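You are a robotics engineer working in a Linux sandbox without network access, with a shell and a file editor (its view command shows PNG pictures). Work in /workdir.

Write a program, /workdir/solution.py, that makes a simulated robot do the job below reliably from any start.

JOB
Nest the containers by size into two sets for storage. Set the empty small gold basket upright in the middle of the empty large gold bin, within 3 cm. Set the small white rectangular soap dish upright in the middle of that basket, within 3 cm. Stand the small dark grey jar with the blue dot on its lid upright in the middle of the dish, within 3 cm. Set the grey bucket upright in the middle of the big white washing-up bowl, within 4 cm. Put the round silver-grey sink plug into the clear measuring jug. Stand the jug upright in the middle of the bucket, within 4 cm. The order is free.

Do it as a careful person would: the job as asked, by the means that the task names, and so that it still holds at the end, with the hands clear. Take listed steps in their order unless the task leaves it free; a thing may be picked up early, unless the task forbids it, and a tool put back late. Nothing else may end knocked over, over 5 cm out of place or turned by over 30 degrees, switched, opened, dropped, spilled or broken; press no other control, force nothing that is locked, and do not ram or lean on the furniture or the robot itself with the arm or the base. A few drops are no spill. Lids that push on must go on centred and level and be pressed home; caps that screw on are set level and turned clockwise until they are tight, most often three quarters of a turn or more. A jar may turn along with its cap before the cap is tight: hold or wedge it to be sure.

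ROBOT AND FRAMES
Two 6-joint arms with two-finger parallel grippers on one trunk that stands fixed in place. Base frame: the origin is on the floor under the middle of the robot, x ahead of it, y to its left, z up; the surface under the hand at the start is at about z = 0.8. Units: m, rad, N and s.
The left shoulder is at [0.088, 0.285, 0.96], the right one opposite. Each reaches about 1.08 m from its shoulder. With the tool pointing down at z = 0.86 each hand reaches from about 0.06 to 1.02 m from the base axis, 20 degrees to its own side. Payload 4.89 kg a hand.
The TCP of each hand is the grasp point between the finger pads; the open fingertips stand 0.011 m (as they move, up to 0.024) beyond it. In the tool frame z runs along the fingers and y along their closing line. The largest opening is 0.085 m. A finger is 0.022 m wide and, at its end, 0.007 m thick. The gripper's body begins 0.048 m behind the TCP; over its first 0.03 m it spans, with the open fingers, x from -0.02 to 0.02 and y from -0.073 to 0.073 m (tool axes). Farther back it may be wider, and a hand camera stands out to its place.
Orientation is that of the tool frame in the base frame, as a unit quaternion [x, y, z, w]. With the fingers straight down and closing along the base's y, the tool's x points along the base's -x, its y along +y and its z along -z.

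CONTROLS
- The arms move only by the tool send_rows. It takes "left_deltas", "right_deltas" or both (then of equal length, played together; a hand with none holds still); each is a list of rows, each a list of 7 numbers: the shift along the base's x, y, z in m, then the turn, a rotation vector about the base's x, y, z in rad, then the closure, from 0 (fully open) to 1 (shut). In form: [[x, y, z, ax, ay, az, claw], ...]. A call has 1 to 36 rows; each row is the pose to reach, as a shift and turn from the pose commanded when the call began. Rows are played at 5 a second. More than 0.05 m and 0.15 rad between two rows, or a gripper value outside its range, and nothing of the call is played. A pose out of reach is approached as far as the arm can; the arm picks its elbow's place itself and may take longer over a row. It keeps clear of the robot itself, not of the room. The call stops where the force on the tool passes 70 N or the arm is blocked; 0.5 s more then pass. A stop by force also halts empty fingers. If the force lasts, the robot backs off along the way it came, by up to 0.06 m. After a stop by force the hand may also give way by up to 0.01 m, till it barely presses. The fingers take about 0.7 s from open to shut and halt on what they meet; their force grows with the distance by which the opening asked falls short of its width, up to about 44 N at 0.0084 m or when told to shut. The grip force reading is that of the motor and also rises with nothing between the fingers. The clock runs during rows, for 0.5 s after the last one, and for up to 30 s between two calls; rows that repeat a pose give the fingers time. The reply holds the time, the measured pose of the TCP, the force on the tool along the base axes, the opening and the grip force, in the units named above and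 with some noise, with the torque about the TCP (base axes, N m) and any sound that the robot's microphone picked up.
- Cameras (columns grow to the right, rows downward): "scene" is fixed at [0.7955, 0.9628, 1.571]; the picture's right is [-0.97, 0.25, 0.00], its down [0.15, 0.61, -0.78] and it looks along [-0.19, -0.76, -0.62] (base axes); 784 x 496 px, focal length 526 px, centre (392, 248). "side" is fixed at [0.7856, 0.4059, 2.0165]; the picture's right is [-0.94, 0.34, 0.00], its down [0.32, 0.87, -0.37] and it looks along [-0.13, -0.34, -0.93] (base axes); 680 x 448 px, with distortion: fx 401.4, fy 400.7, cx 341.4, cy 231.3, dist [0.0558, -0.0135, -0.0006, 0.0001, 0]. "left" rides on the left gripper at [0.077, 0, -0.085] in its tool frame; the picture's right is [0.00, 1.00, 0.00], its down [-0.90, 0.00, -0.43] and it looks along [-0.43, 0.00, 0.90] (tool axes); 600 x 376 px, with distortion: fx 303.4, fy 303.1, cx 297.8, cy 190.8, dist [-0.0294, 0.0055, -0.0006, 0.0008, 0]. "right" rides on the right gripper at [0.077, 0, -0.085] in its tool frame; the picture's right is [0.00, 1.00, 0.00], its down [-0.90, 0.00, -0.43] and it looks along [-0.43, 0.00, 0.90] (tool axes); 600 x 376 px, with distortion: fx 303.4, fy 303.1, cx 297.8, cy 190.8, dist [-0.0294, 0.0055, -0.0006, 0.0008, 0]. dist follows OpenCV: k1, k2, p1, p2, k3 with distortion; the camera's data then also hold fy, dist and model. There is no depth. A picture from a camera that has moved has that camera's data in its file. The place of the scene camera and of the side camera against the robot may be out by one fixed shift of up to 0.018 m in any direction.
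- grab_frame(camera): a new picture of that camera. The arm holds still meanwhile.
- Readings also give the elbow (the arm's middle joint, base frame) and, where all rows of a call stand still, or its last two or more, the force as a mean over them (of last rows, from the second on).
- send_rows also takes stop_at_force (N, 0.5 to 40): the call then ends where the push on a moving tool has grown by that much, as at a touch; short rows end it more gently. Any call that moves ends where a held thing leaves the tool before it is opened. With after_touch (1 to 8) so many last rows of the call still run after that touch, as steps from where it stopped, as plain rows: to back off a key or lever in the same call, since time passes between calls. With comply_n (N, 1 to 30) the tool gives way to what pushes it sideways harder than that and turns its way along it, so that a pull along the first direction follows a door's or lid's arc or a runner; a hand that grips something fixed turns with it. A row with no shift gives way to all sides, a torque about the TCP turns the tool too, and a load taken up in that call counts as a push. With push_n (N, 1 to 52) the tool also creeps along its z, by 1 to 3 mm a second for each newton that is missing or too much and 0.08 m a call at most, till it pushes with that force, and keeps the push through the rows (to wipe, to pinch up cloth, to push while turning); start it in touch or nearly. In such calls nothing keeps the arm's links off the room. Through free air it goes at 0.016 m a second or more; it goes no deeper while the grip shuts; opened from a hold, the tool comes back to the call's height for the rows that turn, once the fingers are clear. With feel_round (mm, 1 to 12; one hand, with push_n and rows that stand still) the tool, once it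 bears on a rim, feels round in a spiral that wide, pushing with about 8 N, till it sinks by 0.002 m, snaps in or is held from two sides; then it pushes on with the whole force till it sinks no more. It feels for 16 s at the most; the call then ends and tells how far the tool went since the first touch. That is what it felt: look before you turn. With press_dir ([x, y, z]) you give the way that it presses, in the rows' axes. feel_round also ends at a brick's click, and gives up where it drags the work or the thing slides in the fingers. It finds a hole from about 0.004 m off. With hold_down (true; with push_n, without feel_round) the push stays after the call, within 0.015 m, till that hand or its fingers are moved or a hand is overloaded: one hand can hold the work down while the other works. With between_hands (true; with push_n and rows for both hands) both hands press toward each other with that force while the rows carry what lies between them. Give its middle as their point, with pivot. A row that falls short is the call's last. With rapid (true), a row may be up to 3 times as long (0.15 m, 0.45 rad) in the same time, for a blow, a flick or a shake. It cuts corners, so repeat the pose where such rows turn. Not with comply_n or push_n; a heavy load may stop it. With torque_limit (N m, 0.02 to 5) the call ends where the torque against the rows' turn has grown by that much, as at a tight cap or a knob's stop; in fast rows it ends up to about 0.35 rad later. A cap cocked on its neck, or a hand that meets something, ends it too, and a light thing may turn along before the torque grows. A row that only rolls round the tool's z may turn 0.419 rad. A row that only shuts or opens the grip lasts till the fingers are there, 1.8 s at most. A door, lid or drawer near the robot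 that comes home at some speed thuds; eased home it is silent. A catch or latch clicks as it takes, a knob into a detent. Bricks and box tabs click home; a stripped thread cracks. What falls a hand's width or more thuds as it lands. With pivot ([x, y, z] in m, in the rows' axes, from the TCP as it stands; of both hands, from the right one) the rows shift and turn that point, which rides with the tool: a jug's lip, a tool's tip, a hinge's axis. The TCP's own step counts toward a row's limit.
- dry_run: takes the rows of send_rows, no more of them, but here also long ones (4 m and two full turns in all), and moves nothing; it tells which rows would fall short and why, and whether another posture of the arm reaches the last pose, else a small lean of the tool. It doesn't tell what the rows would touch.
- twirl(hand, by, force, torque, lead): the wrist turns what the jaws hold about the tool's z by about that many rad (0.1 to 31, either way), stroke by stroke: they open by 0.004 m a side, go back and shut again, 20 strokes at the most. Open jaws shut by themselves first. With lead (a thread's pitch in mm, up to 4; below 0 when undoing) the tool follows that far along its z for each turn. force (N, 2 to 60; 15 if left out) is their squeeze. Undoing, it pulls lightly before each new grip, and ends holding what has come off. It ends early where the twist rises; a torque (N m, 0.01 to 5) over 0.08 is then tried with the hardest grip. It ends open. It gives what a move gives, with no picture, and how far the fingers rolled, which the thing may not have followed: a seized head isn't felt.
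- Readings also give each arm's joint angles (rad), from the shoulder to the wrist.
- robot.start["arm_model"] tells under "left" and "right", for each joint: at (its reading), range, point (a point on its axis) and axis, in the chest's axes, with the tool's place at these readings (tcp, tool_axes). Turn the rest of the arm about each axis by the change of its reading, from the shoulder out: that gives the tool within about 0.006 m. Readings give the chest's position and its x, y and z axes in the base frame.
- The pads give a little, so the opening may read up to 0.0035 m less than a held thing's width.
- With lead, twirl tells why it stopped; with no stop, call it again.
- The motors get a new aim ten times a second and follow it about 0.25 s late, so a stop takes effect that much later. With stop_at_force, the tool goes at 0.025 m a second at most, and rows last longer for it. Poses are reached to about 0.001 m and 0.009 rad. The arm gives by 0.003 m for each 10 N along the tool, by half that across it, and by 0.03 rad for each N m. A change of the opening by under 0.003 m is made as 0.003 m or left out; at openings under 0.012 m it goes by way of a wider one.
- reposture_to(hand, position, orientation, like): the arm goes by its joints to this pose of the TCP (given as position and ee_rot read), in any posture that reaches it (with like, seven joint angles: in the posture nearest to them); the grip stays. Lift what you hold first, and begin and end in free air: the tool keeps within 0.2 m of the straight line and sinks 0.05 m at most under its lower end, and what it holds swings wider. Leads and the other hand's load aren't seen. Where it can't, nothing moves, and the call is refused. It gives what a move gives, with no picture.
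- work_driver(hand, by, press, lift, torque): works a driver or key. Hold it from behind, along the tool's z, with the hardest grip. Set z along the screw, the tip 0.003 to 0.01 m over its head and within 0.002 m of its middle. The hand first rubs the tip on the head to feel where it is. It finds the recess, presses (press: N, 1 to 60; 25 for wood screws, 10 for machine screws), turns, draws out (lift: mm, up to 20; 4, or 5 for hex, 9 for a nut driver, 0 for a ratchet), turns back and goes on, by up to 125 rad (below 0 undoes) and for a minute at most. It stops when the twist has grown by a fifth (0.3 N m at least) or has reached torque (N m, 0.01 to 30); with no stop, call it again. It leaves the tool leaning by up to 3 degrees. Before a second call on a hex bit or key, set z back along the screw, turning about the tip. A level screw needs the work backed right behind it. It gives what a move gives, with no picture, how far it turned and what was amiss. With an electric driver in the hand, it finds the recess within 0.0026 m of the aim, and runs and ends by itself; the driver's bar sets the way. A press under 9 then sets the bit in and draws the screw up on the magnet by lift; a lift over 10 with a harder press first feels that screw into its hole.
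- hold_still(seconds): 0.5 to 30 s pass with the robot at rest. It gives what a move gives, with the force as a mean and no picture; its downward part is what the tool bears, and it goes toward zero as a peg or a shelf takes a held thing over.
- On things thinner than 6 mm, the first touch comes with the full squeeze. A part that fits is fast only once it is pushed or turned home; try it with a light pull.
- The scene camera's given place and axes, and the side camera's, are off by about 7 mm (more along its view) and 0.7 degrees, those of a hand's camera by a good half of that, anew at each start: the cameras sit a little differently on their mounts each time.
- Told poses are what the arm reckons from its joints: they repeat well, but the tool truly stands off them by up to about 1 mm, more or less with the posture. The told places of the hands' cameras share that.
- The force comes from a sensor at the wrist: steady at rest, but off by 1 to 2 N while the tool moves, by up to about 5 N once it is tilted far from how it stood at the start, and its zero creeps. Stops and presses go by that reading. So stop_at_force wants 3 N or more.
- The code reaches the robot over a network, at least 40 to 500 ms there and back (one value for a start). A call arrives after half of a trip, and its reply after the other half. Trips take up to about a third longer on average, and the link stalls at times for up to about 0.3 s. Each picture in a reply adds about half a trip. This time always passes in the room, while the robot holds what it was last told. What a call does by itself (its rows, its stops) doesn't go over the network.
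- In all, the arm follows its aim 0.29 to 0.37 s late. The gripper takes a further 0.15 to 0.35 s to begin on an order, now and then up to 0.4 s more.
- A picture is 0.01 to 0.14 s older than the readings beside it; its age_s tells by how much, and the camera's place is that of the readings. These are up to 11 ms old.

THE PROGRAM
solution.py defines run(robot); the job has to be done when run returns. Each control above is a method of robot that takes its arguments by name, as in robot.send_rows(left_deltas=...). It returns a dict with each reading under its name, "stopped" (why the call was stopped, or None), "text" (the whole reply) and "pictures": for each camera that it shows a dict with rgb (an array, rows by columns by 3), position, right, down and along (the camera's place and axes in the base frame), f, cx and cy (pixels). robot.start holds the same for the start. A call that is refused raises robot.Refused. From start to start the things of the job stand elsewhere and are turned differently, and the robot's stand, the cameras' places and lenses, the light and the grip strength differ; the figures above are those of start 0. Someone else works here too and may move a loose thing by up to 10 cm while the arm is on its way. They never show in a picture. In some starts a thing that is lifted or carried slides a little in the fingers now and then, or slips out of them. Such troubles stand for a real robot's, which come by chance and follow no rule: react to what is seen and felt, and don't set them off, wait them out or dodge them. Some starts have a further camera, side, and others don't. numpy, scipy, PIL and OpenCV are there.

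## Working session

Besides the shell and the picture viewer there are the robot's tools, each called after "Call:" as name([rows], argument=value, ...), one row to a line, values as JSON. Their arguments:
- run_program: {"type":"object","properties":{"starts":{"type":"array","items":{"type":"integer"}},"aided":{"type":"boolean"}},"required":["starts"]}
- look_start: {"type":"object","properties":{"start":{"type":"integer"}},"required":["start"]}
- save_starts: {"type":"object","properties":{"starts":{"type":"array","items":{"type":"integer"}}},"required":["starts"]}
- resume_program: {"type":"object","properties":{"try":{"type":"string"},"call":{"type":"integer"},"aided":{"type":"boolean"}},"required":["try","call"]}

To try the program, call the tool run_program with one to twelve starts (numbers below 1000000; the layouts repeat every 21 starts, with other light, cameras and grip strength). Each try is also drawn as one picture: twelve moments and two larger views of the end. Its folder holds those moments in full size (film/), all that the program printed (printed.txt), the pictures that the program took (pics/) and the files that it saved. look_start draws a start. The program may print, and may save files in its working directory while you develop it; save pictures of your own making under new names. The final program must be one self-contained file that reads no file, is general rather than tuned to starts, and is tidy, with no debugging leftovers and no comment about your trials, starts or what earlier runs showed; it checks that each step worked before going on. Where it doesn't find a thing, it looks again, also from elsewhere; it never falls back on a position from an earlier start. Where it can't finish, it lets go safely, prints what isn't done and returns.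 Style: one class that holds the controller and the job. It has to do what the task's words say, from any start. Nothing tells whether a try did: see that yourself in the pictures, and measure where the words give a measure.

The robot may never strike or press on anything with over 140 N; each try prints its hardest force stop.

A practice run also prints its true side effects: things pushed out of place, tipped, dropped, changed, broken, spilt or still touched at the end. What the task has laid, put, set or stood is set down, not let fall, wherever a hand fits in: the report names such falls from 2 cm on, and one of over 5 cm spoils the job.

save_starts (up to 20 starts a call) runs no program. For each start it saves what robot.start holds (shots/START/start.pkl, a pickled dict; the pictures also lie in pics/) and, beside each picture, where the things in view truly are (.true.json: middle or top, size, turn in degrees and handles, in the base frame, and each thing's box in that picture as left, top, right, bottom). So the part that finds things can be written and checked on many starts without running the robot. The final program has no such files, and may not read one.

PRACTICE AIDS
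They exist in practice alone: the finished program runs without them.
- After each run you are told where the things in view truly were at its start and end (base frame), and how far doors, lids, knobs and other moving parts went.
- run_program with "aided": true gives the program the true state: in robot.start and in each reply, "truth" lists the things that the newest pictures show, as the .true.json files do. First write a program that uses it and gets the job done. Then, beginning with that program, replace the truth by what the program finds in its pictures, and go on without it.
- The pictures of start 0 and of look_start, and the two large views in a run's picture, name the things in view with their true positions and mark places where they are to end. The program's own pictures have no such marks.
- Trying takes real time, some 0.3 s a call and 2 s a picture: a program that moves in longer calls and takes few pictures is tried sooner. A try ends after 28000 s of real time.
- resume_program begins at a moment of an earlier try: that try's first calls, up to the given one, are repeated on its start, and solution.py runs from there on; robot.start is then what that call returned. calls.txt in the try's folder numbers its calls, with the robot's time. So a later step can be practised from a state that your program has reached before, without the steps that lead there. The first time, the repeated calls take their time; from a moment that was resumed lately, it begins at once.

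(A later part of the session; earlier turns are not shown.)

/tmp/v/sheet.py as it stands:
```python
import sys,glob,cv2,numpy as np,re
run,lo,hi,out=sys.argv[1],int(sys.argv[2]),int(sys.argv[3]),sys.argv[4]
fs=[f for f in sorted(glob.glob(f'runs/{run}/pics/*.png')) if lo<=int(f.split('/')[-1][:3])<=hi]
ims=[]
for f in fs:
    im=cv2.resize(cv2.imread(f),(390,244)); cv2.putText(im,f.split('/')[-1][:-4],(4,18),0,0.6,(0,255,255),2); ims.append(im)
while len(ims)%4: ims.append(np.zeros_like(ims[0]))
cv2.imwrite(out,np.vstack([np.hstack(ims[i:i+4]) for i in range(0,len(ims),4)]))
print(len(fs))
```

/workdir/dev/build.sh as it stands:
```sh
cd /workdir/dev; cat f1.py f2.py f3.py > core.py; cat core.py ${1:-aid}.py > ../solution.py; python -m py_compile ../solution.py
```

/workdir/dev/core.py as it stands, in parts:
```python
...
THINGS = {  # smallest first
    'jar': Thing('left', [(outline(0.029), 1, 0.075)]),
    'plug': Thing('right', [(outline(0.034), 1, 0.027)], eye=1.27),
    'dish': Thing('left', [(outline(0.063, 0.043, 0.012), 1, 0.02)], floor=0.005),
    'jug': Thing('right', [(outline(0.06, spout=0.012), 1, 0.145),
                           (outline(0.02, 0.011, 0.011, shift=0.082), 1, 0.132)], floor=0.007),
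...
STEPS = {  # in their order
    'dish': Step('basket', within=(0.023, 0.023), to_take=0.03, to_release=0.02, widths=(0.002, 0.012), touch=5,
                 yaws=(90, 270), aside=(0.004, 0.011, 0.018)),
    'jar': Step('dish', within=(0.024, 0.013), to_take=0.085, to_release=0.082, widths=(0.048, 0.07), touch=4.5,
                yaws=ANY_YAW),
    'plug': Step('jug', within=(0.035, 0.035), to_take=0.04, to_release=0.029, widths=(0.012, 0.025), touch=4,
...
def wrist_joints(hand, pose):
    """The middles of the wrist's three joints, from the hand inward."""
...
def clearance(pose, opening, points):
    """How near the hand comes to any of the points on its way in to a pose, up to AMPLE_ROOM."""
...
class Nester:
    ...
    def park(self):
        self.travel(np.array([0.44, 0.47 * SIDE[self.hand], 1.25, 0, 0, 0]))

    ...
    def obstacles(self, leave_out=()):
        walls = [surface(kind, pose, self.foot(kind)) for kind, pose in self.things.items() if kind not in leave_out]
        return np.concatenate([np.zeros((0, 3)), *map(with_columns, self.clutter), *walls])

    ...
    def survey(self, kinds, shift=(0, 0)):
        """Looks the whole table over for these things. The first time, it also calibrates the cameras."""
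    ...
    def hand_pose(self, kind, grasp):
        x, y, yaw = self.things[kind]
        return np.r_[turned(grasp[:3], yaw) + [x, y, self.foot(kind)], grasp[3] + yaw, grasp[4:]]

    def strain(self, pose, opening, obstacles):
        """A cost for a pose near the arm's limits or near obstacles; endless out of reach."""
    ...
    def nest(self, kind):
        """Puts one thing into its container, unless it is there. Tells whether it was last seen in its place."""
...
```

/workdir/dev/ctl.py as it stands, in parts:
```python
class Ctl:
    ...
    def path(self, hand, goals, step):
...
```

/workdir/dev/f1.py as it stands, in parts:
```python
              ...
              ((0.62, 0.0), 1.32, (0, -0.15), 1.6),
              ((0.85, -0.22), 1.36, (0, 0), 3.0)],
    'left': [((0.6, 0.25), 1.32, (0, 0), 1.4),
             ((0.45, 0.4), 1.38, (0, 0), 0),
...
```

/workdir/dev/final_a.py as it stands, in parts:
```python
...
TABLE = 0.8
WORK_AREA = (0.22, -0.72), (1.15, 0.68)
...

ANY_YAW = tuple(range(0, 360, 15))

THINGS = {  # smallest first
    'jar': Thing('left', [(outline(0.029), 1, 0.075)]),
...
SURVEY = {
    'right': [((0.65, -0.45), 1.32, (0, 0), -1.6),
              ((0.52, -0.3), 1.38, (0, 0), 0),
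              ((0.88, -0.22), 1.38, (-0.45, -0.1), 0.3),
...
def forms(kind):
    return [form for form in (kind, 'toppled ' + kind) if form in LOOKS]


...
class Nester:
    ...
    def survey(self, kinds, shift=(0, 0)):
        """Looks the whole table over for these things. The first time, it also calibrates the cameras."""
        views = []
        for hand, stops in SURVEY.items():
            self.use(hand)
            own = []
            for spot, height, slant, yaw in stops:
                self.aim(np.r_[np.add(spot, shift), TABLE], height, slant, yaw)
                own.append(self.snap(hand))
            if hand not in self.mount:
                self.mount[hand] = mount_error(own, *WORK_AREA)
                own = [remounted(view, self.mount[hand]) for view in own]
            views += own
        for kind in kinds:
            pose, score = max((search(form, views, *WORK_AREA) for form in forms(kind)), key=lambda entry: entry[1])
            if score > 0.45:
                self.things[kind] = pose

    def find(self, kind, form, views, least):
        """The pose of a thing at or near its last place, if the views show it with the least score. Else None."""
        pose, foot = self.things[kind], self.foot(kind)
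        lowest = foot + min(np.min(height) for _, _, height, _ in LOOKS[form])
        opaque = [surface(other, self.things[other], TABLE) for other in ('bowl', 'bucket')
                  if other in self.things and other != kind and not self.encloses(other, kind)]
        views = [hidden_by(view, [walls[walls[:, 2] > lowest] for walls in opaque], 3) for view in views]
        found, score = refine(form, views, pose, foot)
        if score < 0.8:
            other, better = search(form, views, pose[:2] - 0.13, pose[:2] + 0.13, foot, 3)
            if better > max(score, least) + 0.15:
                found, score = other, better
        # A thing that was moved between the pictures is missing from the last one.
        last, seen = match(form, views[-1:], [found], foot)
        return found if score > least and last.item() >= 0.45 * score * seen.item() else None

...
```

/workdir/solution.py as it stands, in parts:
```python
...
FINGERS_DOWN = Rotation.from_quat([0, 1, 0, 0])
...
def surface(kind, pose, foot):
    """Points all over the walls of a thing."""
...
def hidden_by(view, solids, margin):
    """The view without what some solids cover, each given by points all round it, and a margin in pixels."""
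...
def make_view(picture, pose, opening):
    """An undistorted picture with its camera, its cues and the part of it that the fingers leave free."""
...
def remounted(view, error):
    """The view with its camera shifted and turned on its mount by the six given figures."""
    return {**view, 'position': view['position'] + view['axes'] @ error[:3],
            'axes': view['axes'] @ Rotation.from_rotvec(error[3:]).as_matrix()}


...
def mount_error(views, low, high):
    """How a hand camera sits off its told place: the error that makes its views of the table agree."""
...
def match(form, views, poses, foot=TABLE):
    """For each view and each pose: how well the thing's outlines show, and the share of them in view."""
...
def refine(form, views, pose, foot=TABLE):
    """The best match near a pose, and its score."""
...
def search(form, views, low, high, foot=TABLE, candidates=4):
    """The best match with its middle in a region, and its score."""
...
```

Call:
resume_program(try="025_start101", call=94)

```text
start 101: the program ran to its end; ended at 885 s after 286 calls; force stops 0; side effects: none; picture: runs/027_start101/film.png
truly, at the start (base frame, m): tape basket middle [0.396, 0.458, 0.859], turned -90.0 degrees; party goods bin top [1.0, 0.129, 0.803], turned -91.0 degrees; soap dish middle [0.357, 0.074, 0.81], turned -90.0 degrees; tape basket top [0.396, 0.458, 0.803], turned -90.0 degrees; cleaning putty jar middle [0.5, 0.18, 0.835], turned -90.0 degrees; soap dish top [0.357, 0.074, 0.805], turned -90.0 degrees; bucket middle [0.92, -0.18, 0.932], turned -90.0 degrees; basin top [0.478, -0.25, 0.804], turned -6.0 degrees; plug middle [0.514, -0.509, 0.813], turned -69.0 degrees; measuring jug middle [0.583, 0.067, 0.872],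 turned 8.0 degrees; bucket top [0.92, -0.18, 0.804], turned -90.0 degrees; washing up bowl middle [0.478, -0.25, 0.875], turned -6.0 degrees; bucket handle middle [0.787, -0.18, 1.038], turned to 93.0 degrees (shut 93.0, open -93.0); cleaning putty jar lid middle [0.5, 0.18, 0.869], turned -90.0 degrees
truly, at the end (base frame, m): tape basket middle [1.005, 0.119, 0.862], turned 102.0 degrees; party goods bin top [1.0, 0.129, 0.803], turned -91.0 degrees; soap dish middle [1.008, 0.119, 0.816], turned 102.0 degrees; tape basket top [1.005, 0.119, 0.806], turned 102.0 degrees; cleaning putty jar middle [1.009, 0.119, 0.846], turned 131.0 degrees; soap dish top [1.008, 0.119, 0.811], turned 102.0 degrees; bucket middle [0.467, -0.251, 0.936], turned -91.0 degrees; basin top [0.478, -0.25, 0.804], turned -6.0 degrees; plug middle [0.519, -0.431, 0.813], turned -70.0 degrees; measuring jug middle [0.458, -0.262, 0.88], turned -21.0 degrees; bucket top [0.467, -0.251, 0.808], turned -91.0 degrees; bucket handle middle [0.334, -0.248, 1.042], turned to 93.0 degrees (shut 93.0, open -93.0); empty sheet box middle [0.42, -0.52, 0.865], turned -110.0 degrees; washing up bowl middle [0.478, -0.25, 0.875], turned -6.0 degrees
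truly, parts that move: bucket handle turns from 93 (shut) to -93 (open) degrees: 93 at the start, 93 to 93 on the way, 93 at the end; staple remover handle turns from 0 (shut) to 16 (open) degrees: -0 at the start, -0 to -0 on the way, -0 at the end
Not done: the plug is not in its place in the jug.
```

```bash
cd /workdir; awk '{c=substr($4,1,1); if(c=="s")c="."; else if (c=="g") c="P"; printf "%s", c} END{print ""}' runs/027_start101/calls.txt | cut -c95-; ls runs/027_start101/pics/*.png | xargs -n1 basename | sed 's/.png//' | tr '\n' ' '
```

```text
..P.P.P.P.P..P.P.P.P.P.P.P.P.P.P.P..P..P...P.....P.P.P.P.P.P..P.....P.....P.P.P..P.P.P.P.P.P.P.P..P.P.P.P.P..P.P.P.P.P..P.P.P.P.P..P.P.P..P.P.P...P.....P......P.P.P.P.P.P...P..P...P......P.P.P..P.P.P.P.P.P...P..P....P......P.P.P..P.P.P.P.P.P.P.P..P.P.P.P.P..P.P.P.P.P..P.P.P.P.P..P.P.P.
121_right 123_right 125_right 128_right 130_right 134_left 136_left 138_left 140_left 143_left 146_left 148_left 150_left 152_left 154_left 156_left 160_left 163_left 167_left 174_left 176_left 178_left 181_left 183_left 185_left 188_left 195_left 202_left 204_left 206_left 209_right 211_right 213_right 216_right 218_right 220_right 222_right 224_right 227_left 230_left 232_left 234_left 236_left 239_right 241_right 244_right 246_right 248_right 251_left 253_left 255_left 258_left 260_left 263_right 265_right 267_right 271_right 273_right 275_right 279_right 286_left 293_right 296_right 298_right 300_right 302_right 304_right 308_right 312_right 316_right 324_right 326_right 328_right 331_left 333_left 335_left 337_left 339_left 341_left 346_left 349_left 354_right 362_left 364_left 366_left 369_right 371_right 373_right 375_right 377_right 379_right 382_right 384_right 387_left 389_left 391_left 393_left 395_left 398_right 400_right 403_right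 405_right 407_right 410_left 412_left 414_left 416_left 418_left 421_right 424_right 426_right 
```

View /workdir/runs/027_start101/film.png

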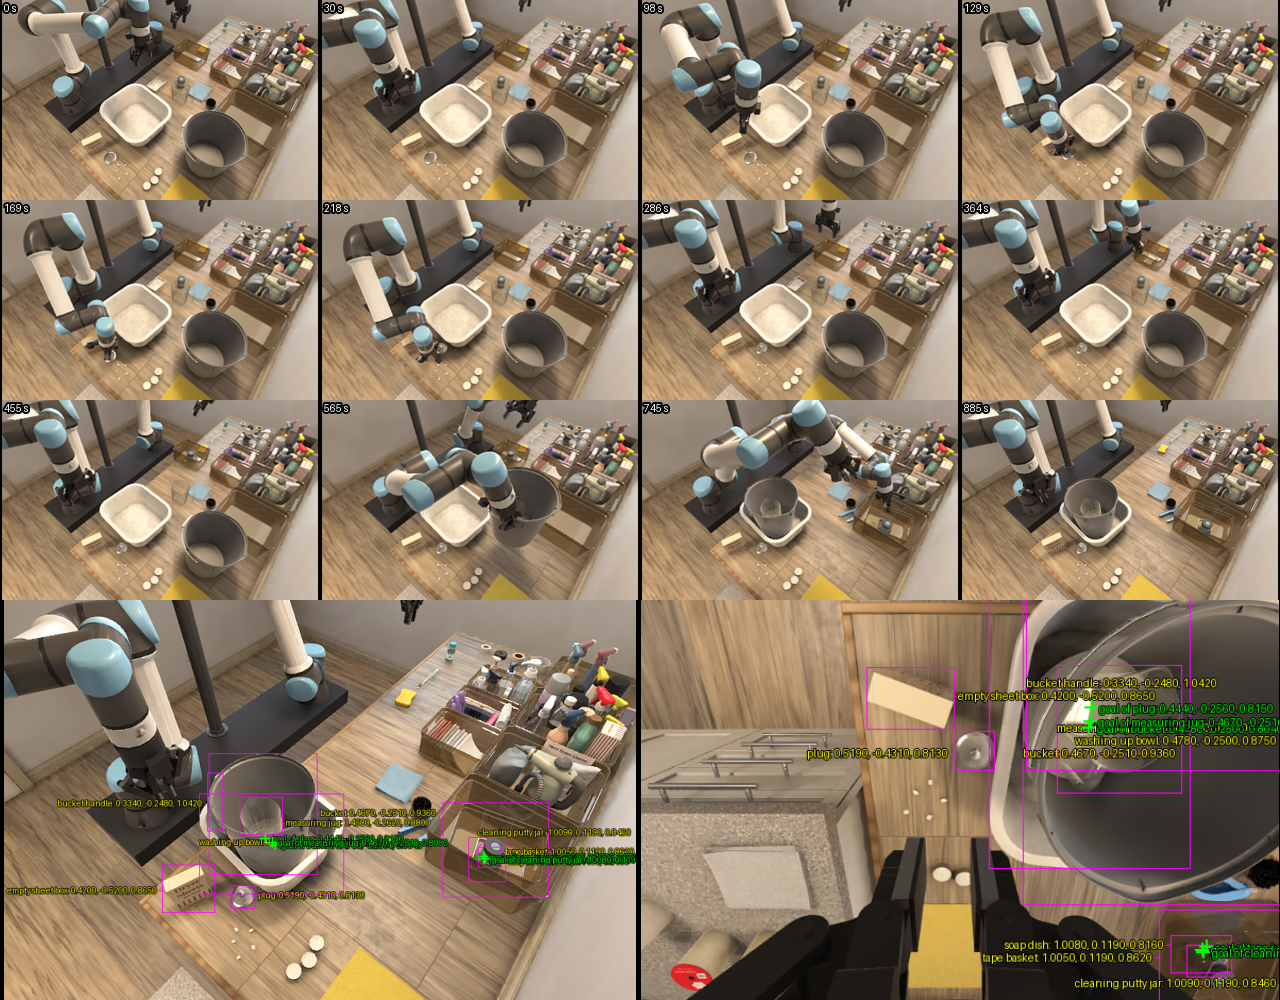

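```bash
cd /workdir; cat runs/027_start101/pics/121_right.json; cat > dev/off.py <<'E'
"""Offline helpers: views from a run's pictures."""
import json, glob, cv2, numpy as np, importlib.util
from scipy.spatial.transform import Rotation
def load(path='/workdir/solution.py'):
    sp=importlib.util.spec_from_file_location('sol',path); m=importlib.util.module_from_spec(sp); sp.loader.exec_module(m); return m
def view(S,f,opening=0.085):
    d=json.load(open(f[:-4]+'.json')); d['rgb']=cv2.imread(f)[...,::-1]
    cam=np.column_stack([d['right'],d['down'],d['along']])
    rel=np.column_stack([[0,1,0],[-0.903,0,-0.43],[-0.43,0,0.903]])
    R=Rotation.from_matrix(cam@rel.T)
    yaw,roll,pitch=(R*S.FINGERS_DOWN.inv()).as_euler('ZXY')
    pose=np.r_[np.array(d['position'])-R.apply(S.CAMERA_ON_TOOL),yaw,-pitch,roll]
    return S.make_view(d,pose,opening)
def survey_views(S,run,first,openings=(0.085,0.085),mount=None):
    fs=[f for f in sorted(glob.glob(f'/workdir/runs/{run}/pics/*.png')) if int(f.split('/')[-1][:3])>=first and f[-8:-4] in ('left','ight')][:10]
    out=[];ms=[]
    for k in range(2):
        own=[view(S,f,openings[k]) for f in fs[5*k:5*k+5]]
        m=S.mount_error(own,*S.WORK_AREA) if mount is None else mount[k]
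        ms.append(m); out+=[S.remounted(v,m) for v in own]
    return out,ms,fs
E
cat > /tmp/v/t.py <<'E'
import sys; sys.path.insert(0,'/workdir/dev')
from off import *
S=load()
views,ms,fs=survey_views(S,'027_start101',121,(0.04,0.085))
np.set_printoptions(precision=2,suppress=True,linewidth=150)
th={}
for k in S.THINGS:
    p,s=S.search(k,views,*S.WORK_AREA); th[k]=p; print(k,np.round(p,3),round(s,2))
p=np.array([0.519,-0.431,0]); print('at truth',S.refine('plug',views,p)); sc,se=S.match('plug',views,[p]); print(sc.T,se.T)
op=[S.surface(o,th[o],S.TABLE) for o in('bowl','bucket')]
hv=[S.hidden_by(v,op,3) for v in views]
print('hidden',S.refine('plug',hv,p),S.search('plug',hv,*S.WORK_AREA)); sc,se=S.match('plug',hv,[p]); print(sc.T,se.T)
E
python3 /tmp/v/t.py; python3 /tmp/v/sheet.py 027_start101 121 143 /tmp/v/s.png
```

```text
{"position": [0.6493, -0.4508, 1.3218], "right": [0.9996, -0.0277, -0.0034], "down": [-0.0268, -0.986, 0.165], "along": [-0.0079, -0.1648, -0.9863], "f": 303.4, "cx": 297.8, "cy": 190.8, "fy": 303.1, "dist": [-0.0294, 0.0055, -0.0006, 0.0008, 0], "model": "radial", "age_s": 0.033}jar [0.5  0.18 0.  ] 1.06
plug [0.49 0.18 0.  ] 0.43
dish [0.36 0.07 1.57] 1.07
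jug [0.57 0.06 0.15] 0.87
basket [0.4  0.46 0.  ] 0.95
bucket [ 0.92 -0.18  3.13] 0.86
bin [ 1.    0.13 -0.03] 0.68
bowl [ 0.48 -0.25  3.04] 1.1
at truth (array([ 0.52, -0.43,  0.  ]), np.float64(0.3827744600613941))
[[0.64 0.19 0.   0.   0.   0.   0.   0.   0.   0.01]] [[1.   1.   0.   0.   0.   0.   0.   0.   0.   0.28]]
hidden (array([ 0.52, -0.43,  0.  ]), np.float64(0.41262360707894885)) (array([0.49, 0.18, 0.  ]), np.float64(0.4331986759234281))
[[0.61 0.05 0.   0.   0.   0.   0.   0.   0.   0.  ]] [[0.8  0.05 0.   0.   0.   0.   0.   0.   0.   0.  ]]
10
```

View /tmp/v/s.png

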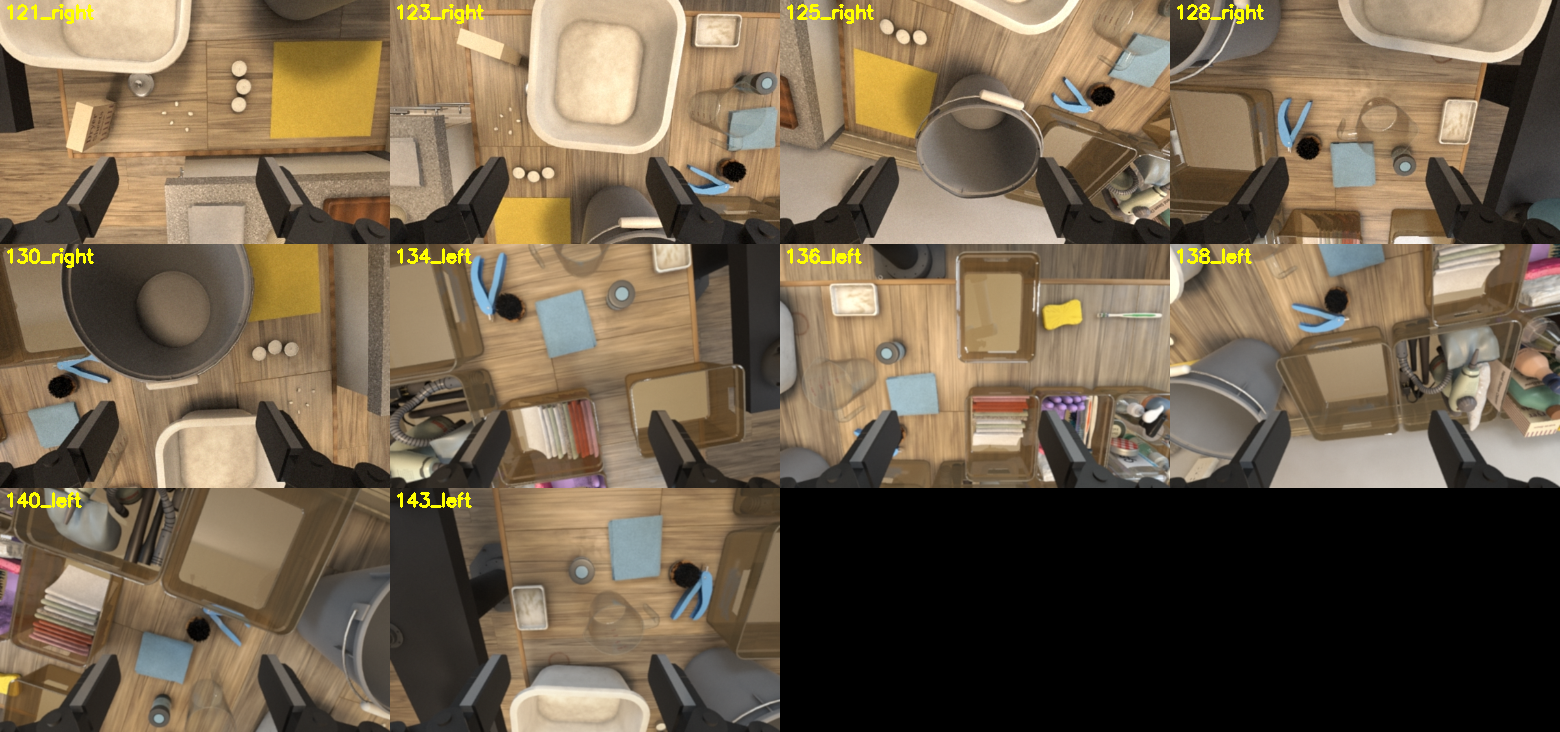

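```bash
cd /workdir; cat > dev/x4.py <<'E'


class Loud(Nester):
    def choose_grasp(self, kind, tried):
        g = super().choose_grasp(kind, tried)
        if g is not None:
            p = self.hand_pose(kind, g); ob = self.obstacles([kind])
            print(kind, np.round(self.things[kind], 3), 'grasp', np.round(p, 3), 'strain', round(self.strain(p, STEPS[kind].to_take, ob), 2),
                  'clear', round(clearance(p, STEPS[kind].to_take, ob), 4), 'wrist', round(cdist(wrist_joints(self.hand, p), ob).min(), 3))
        return g

    def play(self, poses, **options):
        ok = super().play(poses, **options)
        if not ok:
            print('  stop', self.reading['time_s'], str(self.reading['stopped'])[:70], np.round(self.pose[self.hand], 3))
        return ok


def run(robot):
    d = Loud(robot)
    d.survey(THINGS)
    d.things['plug'] = np.array([0.514, -0.509, 0])
    print(d.nest('plug'))
    d.park()
E
cd dev; sh build.sh x4
```

```text
(no output)
```

Call:
resume_program(try="025_start101", call=94)

```text
start 101: the program ran to its end; ended at 382 s after 59 calls; force stops 0; side effects: none; picture: runs/028_start101/film.png
truly, at the start (base frame, m): tape basket middle [0.396, 0.458, 0.859], turned -90.0 degrees; party goods bin top [1.0, 0.129, 0.803], turned -91.0 degrees; soap dish middle [0.357, 0.074, 0.81], turned -90.0 degrees; tape basket top [0.396, 0.458, 0.803], turned -90.0 degrees; cleaning putty jar middle [0.5, 0.18, 0.835], turned -90.0 degrees; soap dish top [0.357, 0.074, 0.805], turned -90.0 degrees; bucket middle [0.92, -0.18, 0.932], turned -90.0 degrees; basin top [0.478, -0.25, 0.804], turned -6.0 degrees; plug middle [0.514, -0.509, 0.813], turned -69.0 degrees; measuring jug middle [0.583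, 0.067, 0.872], turned 8.0 degrees; bucket top [0.92, -0.18, 0.804], turned -90.0 degrees; washing up bowl middle [0.478, -0.25, 0.875], turned -6.0 degrees; bucket handle middle [0.787, -0.18, 1.038], turned to 93.0 degrees (shut 93.0, open -93.0); cleaning putty jar lid middle [0.5, 0.18, 0.869], turned -90.0 degrees
truly, at the end (base frame, m): tape basket middle [0.396, 0.458, 0.859], turned -90.0 degrees; party goods bin top [1.0, 0.129, 0.803], turned -91.0 degrees; soap dish middle [0.357, 0.074, 0.81], turned -90.0 degrees; tape basket top [0.396, 0.458, 0.803], turned -90.0 degrees; cleaning putty jar middle [0.5, 0.18, 0.835], turned -90.0 degrees; soap dish top [0.357, 0.074, 0.805], turned -90.0 degrees; bucket middle [0.92, -0.18, 0.932], turned -90.0 degrees; basin top [0.478, -0.25, 0.804], turned -6.0 degrees; plug middle [0.565, 0.056, 0.817], turned -86.0 degrees; measuring jug middle [0.582, 0.067, 0.872], turned 8.0 degrees; bucket top [0.92, -0.18, 0.804], turned -90.0 degrees; empty sheet box middle [0.42, -0.52, 0.865], turned -110.0 degrees; washing up bowl middle [0.478, -0.25, 0.875], turned -6.0 degrees
truly, parts that move: bucket handle turns from 93 (shut) to -93 (open) degrees: 93 at the start, 93 to 93 on the way, 93 at the end; staple remover handle turns from 0 (shut) to 16 (open) degrees: -0 at the start, -0 to -0 on the way, -0 at the end
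plug [ 0.518 -0.431  0.   ] grasp [ 0.524 -0.442  0.84   2.094  0.64   0.   ] strain 0.27 clear 0.0157 wrist 0.147
  stop 363.7 stopped in row 23 (right hand): the force on the tool changed by as mu [ 5.640e-01  6.400e-02  8.900e-01  1.715e+00 -1.000e-03  4.000e-03]
True
```

```bash
cd /workdir/dev; cp f1.py f1_a.py; cp f2.py f2_a.py; cp f3.py f3_a.py; python3 - <<'E'
import re
def sub(path,a,b):
    s=open(path).read(); assert s.count(a)==1,(path,a,s.count(a)); open(path,'w').write(s.replace(a,b))
import glob
def where(a):
    r=[f for f in ('f1.py','f2.py','f3.py') if a in open(f).read()]; assert len(r)==1,(a,r); return r[0]
def rep(a,b): sub(where(a),a,b)
rep("""    'right': [((0.65, -0.45), 1.32, (0, 0), -1.6),
""","""    'right': [((0.55, -0.46), 1.3, (0.1, -0.3), 1.6),
              ((0.65, -0.45), 1.32, (0, 0), -1.6),
""")
rep("""ANY_YAW = tuple(range(0, 360, 15))
""","""ANY_YAW = tuple(range(0, 360, 15))
OPAQUE = 'bowl', 'bucket'
""")
rep("""        for kind in kinds:
            pose, score = max((search(form, views, *WORK_AREA) for form in forms(kind)), key=lambda entry: entry[1])
            if score > 0.45:
                self.things[kind] = pose
""","""        for kind in reversed(kinds):
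            found = [search(form, views, *WORK_AREA) for form in forms(kind)]
            if max(score for _, score in found) < 0.75:
                # It may stand behind an opaque thing in some of the views.
                opaque = [surface(other, self.things[other], TABLE) for other in OPAQUE
                          if other in self.things and other != kind]
                unhidden = [hidden_by(view, opaque, 3) for view in views]
                found += [search(form, unhidden, *WORK_AREA) for form in forms(kind)]
            pose, score = max(found, key=lambda entry: entry[1])
            if score > 0.45:
                self.things[kind] = pose
""")
rep("""for other in ('bowl', 'bucket')
""","""for other in OPAQUE
""")
E
sh build.sh tail; diff ../solution.py final_a.py; grep -n "self.things" ../solution.py | grep -E "for .* in self.things"; ls ../runs | grep -E "^(011|012|013|014|015|019)" | tr '\n' ' '
```

```text
112d111
< OPAQUE = 'bowl', 'bucket'
197,198c196
<     'right': [((0.55, -0.46), 1.3, (0.1, -0.3), 1.6),
<               ((0.65, -0.45), 1.32, (0, 0), -1.6),
---
>     'right': [((0.65, -0.45), 1.32, (0, 0), -1.6),
754,762c752,753
<         for kind in reversed(kinds):
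<             found = [search(form, views, *WORK_AREA) for form in forms(kind)]
<             if max(score for _, score in found) < 0.75:
<                 # It may stand behind an opaque thing in some of the views.
<                 opaque = [surface(other, self.things[other], TABLE) for other in OPAQUE
<                           if other in self.things and other != kind]
<                 unhidden = [hidden_by(view, opaque, 3) for view in views]
<                 found += [search(form, unhidden, *WORK_AREA) for form in forms(kind)]
<             pose, score = max(found, key=lambda entry: entry[1])
---
>         for kind in kinds:
>             pose, score = max((search(form, views, *WORK_AREA) for form in forms(kind)), key=lambda entry: entry[1])
770c761
<         opaque = [surface(other, self.things[other], TABLE) for other in OPAQUE
---
>         opaque = [surface(other, self.things[other], TABLE) for other in ('bowl', 'bucket')
672:        return [other for other in THINGS if other in self.things and self.encloses(other, kind)]
676:        return [other for other in self.things if other == kind or self.encloses(kind, other)]
693:        walls = [surface(kind, pose, self.foot(kind)) for kind, pose in self.things.items() if kind not in leave_out]
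814:        for kind, pose in self.things.items():
011_start42 011_start44 011_start45 011_start47 011_start48 011_start49 011_start50 011_start51 011_start52 011_start53 011_start54 011_start55 012_start0 012_start2 012_start3 012_start8 013_start0 013_start10 013_start2 013_start3 013_start52 013_start8 014_start10 014_start3 014_start61 014_start62 014_start63 014_start64 014_start65 014_start66 014_start67 014_start68 015_start68 015_start69 015_start70 015_start71 015_start72 015_start73 015_start74 015_start75 015_start82 015_start88 019_start100 019_start101 019_start103 019_start104 019_start105 019_start106 019_start107 019_start108 019_start109 019_start110 
```

```bash
cd /workdir/dev; python3 - <<'E'
s=open('f1.py').read()
a="""    'right': [((0.55, -0.46), 1.3, (0.1, -0.3), 1.6),
              ((0.65, -0.45), 1.32, (0, 0), -1.6),
"""
assert a in s
s=s.replace(a,"""    'right': [((0.65, -0.45), 1.32, (0, 0), -1.6),
""")
a="""              ((0.85, -0.22), 1.36, (0, 0), 3.0)],
"""
assert a in s
s=s.replace(a,"""              ((0.85, -0.22), 1.36, (0, 0), 3.0),
              ((0.55, -0.46), 1.3, (0.1, -0.3), 1.6)],
""")
open('f1.py','w').write(s)
E
sh build.sh tail; cat > /tmp/v/t2.py <<'E'
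import sys; sys.path.insert(0,'/workdir/dev')
from off import *
cv2.setNumThreads(1)
from multiprocessing import Pool
S=load()
def one(run):
    views,ms,fs=survey_views(S,run,1)
    th={};out=run
    for k in reversed(S.THINGS):
        a=max((S.search(f,views,*S.WORK_AREA) for f in S.forms(k)),key=lambda e:e[1]); th[k]=a[0]
        op=[S.surface(o,th[o],S.TABLE) for o in S.OPAQUE if o in th and o!=k]
        out+=f' {k} {a[1]:.2f}'
        if a[1]<0.8:
            hv=[S.hidden_by(v,op,3) for v in views]
            b=max((S.search(f,hv,*S.WORK_AREA) for f in S.forms(k)),key=lambda e:e[1])
            out+=f'/{b[1]:.2f}[{np.linalg.norm(a[0][:2]-b[0][:2])*1000:.0f}mm]'
    return out
runs=[r.split('/')[-1] for r in sorted(glob.glob('/workdir/runs/01[59]_*'))]
with Pool(4) as p:
    for o in p.imap(one,runs): print(o,flush=True)
E
nproc; OMP_NUM_THREADS=1 OPENBLAS_NUM_THREADS=1 timeout 560 python3 /tmp/v/t2.py
```

```text
2
015_start68 bowl 0.94 bin 0.70/0.70[0mm] bucket 0.92 basket 0.99 jug 0.87 dish 0.94 plug 1.06 jar 1.07
015_start69 bowl 1.07 bin 0.71/0.71[0mm] bucket 0.92 basket 1.08 jug 0.82 dish 0.98 plug 1.06 jar 1.09
015_start70 bowl 1.06 bin 0.74/0.74[0mm] bucket 0.95 basket 0.92 jug 0.92 dish 0.99 plug 1.04 jar 1.07
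015_start71 bowl 1.08 bin 0.68/0.68[0mm] bucket 0.81 basket 0.91 jug 0.87 dish 1.02 plug 1.11 jar 1.04
015_start72 bowl 1.09 bin 0.70/0.70[0mm] bucket 0.92 basket 0.80/0.80[0mm] jug 0.85 dish 0.99 plug 1.13 jar 1.04
015_start73 bowl 1.12 bin 0.84 bucket 0.88 basket 0.99 jug 0.90 dish 0.99 plug 1.07 jar 1.02
015_start74 bowl 1.05 bin 0.73/0.73[0mm] bucket 0.75/0.75[0mm] basket 0.84 jug 0.82 dish 0.94 plug 1.08 jar 1.04
015_start75 bowl 1.08 bin 0.66/0.66[0mm] bucket 0.89 basket 0.81 jug 0.74/0.80[0mm] dish 0.99 plug 1.08 jar 1.02
015_start82 bowl 1.01 bin 0.67/0.67[0mm] bucket 0.98 basket 0.88 jug 0.79/0.83[0mm] dish 1.06 plug 0.82 jar 1.04
015_start88 bowl 1.02 bin 0.63/0.63[0mm] bucket 1.01 basket 0.78/0.78[0mm] jug 0.76/0.78[0mm] dish 1.01 plug 1.00 jar 1.04
019_start100 bowl 1.12 bin 0.71/0.71[0mm] bucket 0.91 basket 0.78/0.78[0mm] jug 0.84 dish 1.04 plug 1.04 jar 1.05
019_start101 bowl 1.13 bin 0.67/0.67[0mm] bucket 0.91 basket 0.81 jug 0.90 dish 1.02 plug 1.11 jar 1.07
019_start103 bowl 1.07 bin 0.57/0.57[0mm] bucket 0.99 basket 0.83 jug 0.73/0.76[0mm] dish 1.02 plug 0.81 jar 1.04
019_start104 bowl 1.02 bin 0.71/0.71[0mm] bucket 1.03 basket 0.93 jug 0.82 dish 0.98 plug 1.01 jar 1.07
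019_start105 bowl 1.07 bin 0.67/0.67[0mm] bucket 0.85 basket 0.95 jug 0.87 dish 0.97 plug 1.09 jar 1.01
019_start106 bowl 1.07 bin 0.76/0.76[0mm] bucket 0.96 basket 1.10 jug 0.94 dish 1.05 plug 1.03 jar 1.09
019_start107 bowl 1.05 bin 0.69/0.69[0mm] bucket 0.76/0.76[0mm] basket 0.92 jug 0.89 dish 0.96 plug 1.01 jar 1.07
019_start108 bowl 1.12 bin 0.73/0.73[0mm] bucket 0.98 basket 0.96 jug 0.83 dish 1.07 plug 1.06 jar 1.08
019_start109 bowl 1.06 bin 0.72/0.72[0mm] bucket 0.91 basket 0.82 jug 0.88 dish 0.99 plug 0.99 jar 1.06
019_start110 bowl 1.05 bin 0.69/0.69[0mm] bucket 0.91 basket 0.99 jug 0.83 dish 0.99 plug 1.05 jar 1.08
```

Call:
resume_program(try="025_start101", call=94)

```text
start 101: the program ran to its end; ended at 756 s after 229 calls; force stops 0; side effects: none; picture: runs/029_start101/film.png
truly, at the start (base frame, m): tape basket middle [0.396, 0.458, 0.859], turned -90.0 degrees; party goods bin top [1.0, 0.129, 0.803], turned -91.0 degrees; soap dish middle [0.357, 0.074, 0.81], turned -90.0 degrees; tape basket top [0.396, 0.458, 0.803], turned -90.0 degrees; cleaning putty jar middle [0.5, 0.18, 0.835], turned -90.0 degrees; soap dish top [0.357, 0.074, 0.805], turned -90.0 degrees; bucket middle [0.92, -0.18, 0.932], turned -90.0 degrees; basin top [0.478, -0.25, 0.804], turned -6.0 degrees; plug middle [0.514, -0.509, 0.813], turned -69.0 degrees; measuring jug middle [0.583, 0.067, 0.872], turned 8.0 degrees; bucket top [0.92, -0.18, 0.804], turned -90.0 degrees; washing up bowl middle [0.478, -0.25, 0.875], turned -6.0 degrees; bucket handle middle [0.787, -0.18, 1.038], turned to 93.0 degrees (shut 93.0, open -93.0); cleaning putty jar lid middle [0.5, 0.18, 0.869], turned -90.0 degrees
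truly, at the end (base frame, m): tape basket middle [1.007, 0.118, 0.862], turned 102.0 degrees; party goods bin top [1.0, 0.129, 0.803], turned -91.0 degrees; soap dish middle [1.01, 0.117, 0.816], turned 102.0 degrees; tape basket top [1.007, 0.118, 0.806], turned 102.0 degrees; cleaning putty jar middle [1.011, 0.117, 0.846], turned 131.0 degrees; soap dish top [1.01, 0.117, 0.811], turned 102.0 degrees; bucket middle [0.465, -0.251, 0.936], turned -92.0 degrees; basin top [0.478, -0.25, 0.804], turned -6.0 degrees; plug middle [0.448, -0.24, 0.825], turned -113.0 degrees; measuring jug middle [0.466, -0.24, 0.88], turned -20.0 degrees; bucket top [0.465, -0.251, 0.808], turned -92.0 degrees; bucket handle middle [0.332, -0.246, 1.042], turned to 93.0 degrees (shut 93.0, open -93.0); empty sheet box middle [0.42, -0.52, 0.865], turned -110.0 degrees; washing up bowl middle [0.478, -0.25, 0.875], turned -6.0 degrees; cleaning rag middle [0.62, 0.476, 0.836], its own corners [[0.65, 0.549, 0.806], [0.646, 0.546, 0.805], [0.642, 0.546, 0.804], [0.632, 0.549, 0.804]], 11% lying open
truly, parts that move: bucket handle turns from 93 (shut) to -93 (open) degrees: 93 at the start, 93 to 93 on the way, 93 at the end; staple remover handle turns from 0 (shut) to 16 (open) degrees: -0 at the start, -0 to -0 on the way, -0 at the end
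```

```bash
cd /workdir; cp solution.py dev/final_b.py; awk 'length>120' solution.py | wc -l; python3 -m pyflakes solution.py 2>&1 | head
```

```text
0
python3.13: No module named pyflakes
```

Call:
run_program(starts=[123])

```text
start 123: the simulator could not run this start; take another
```

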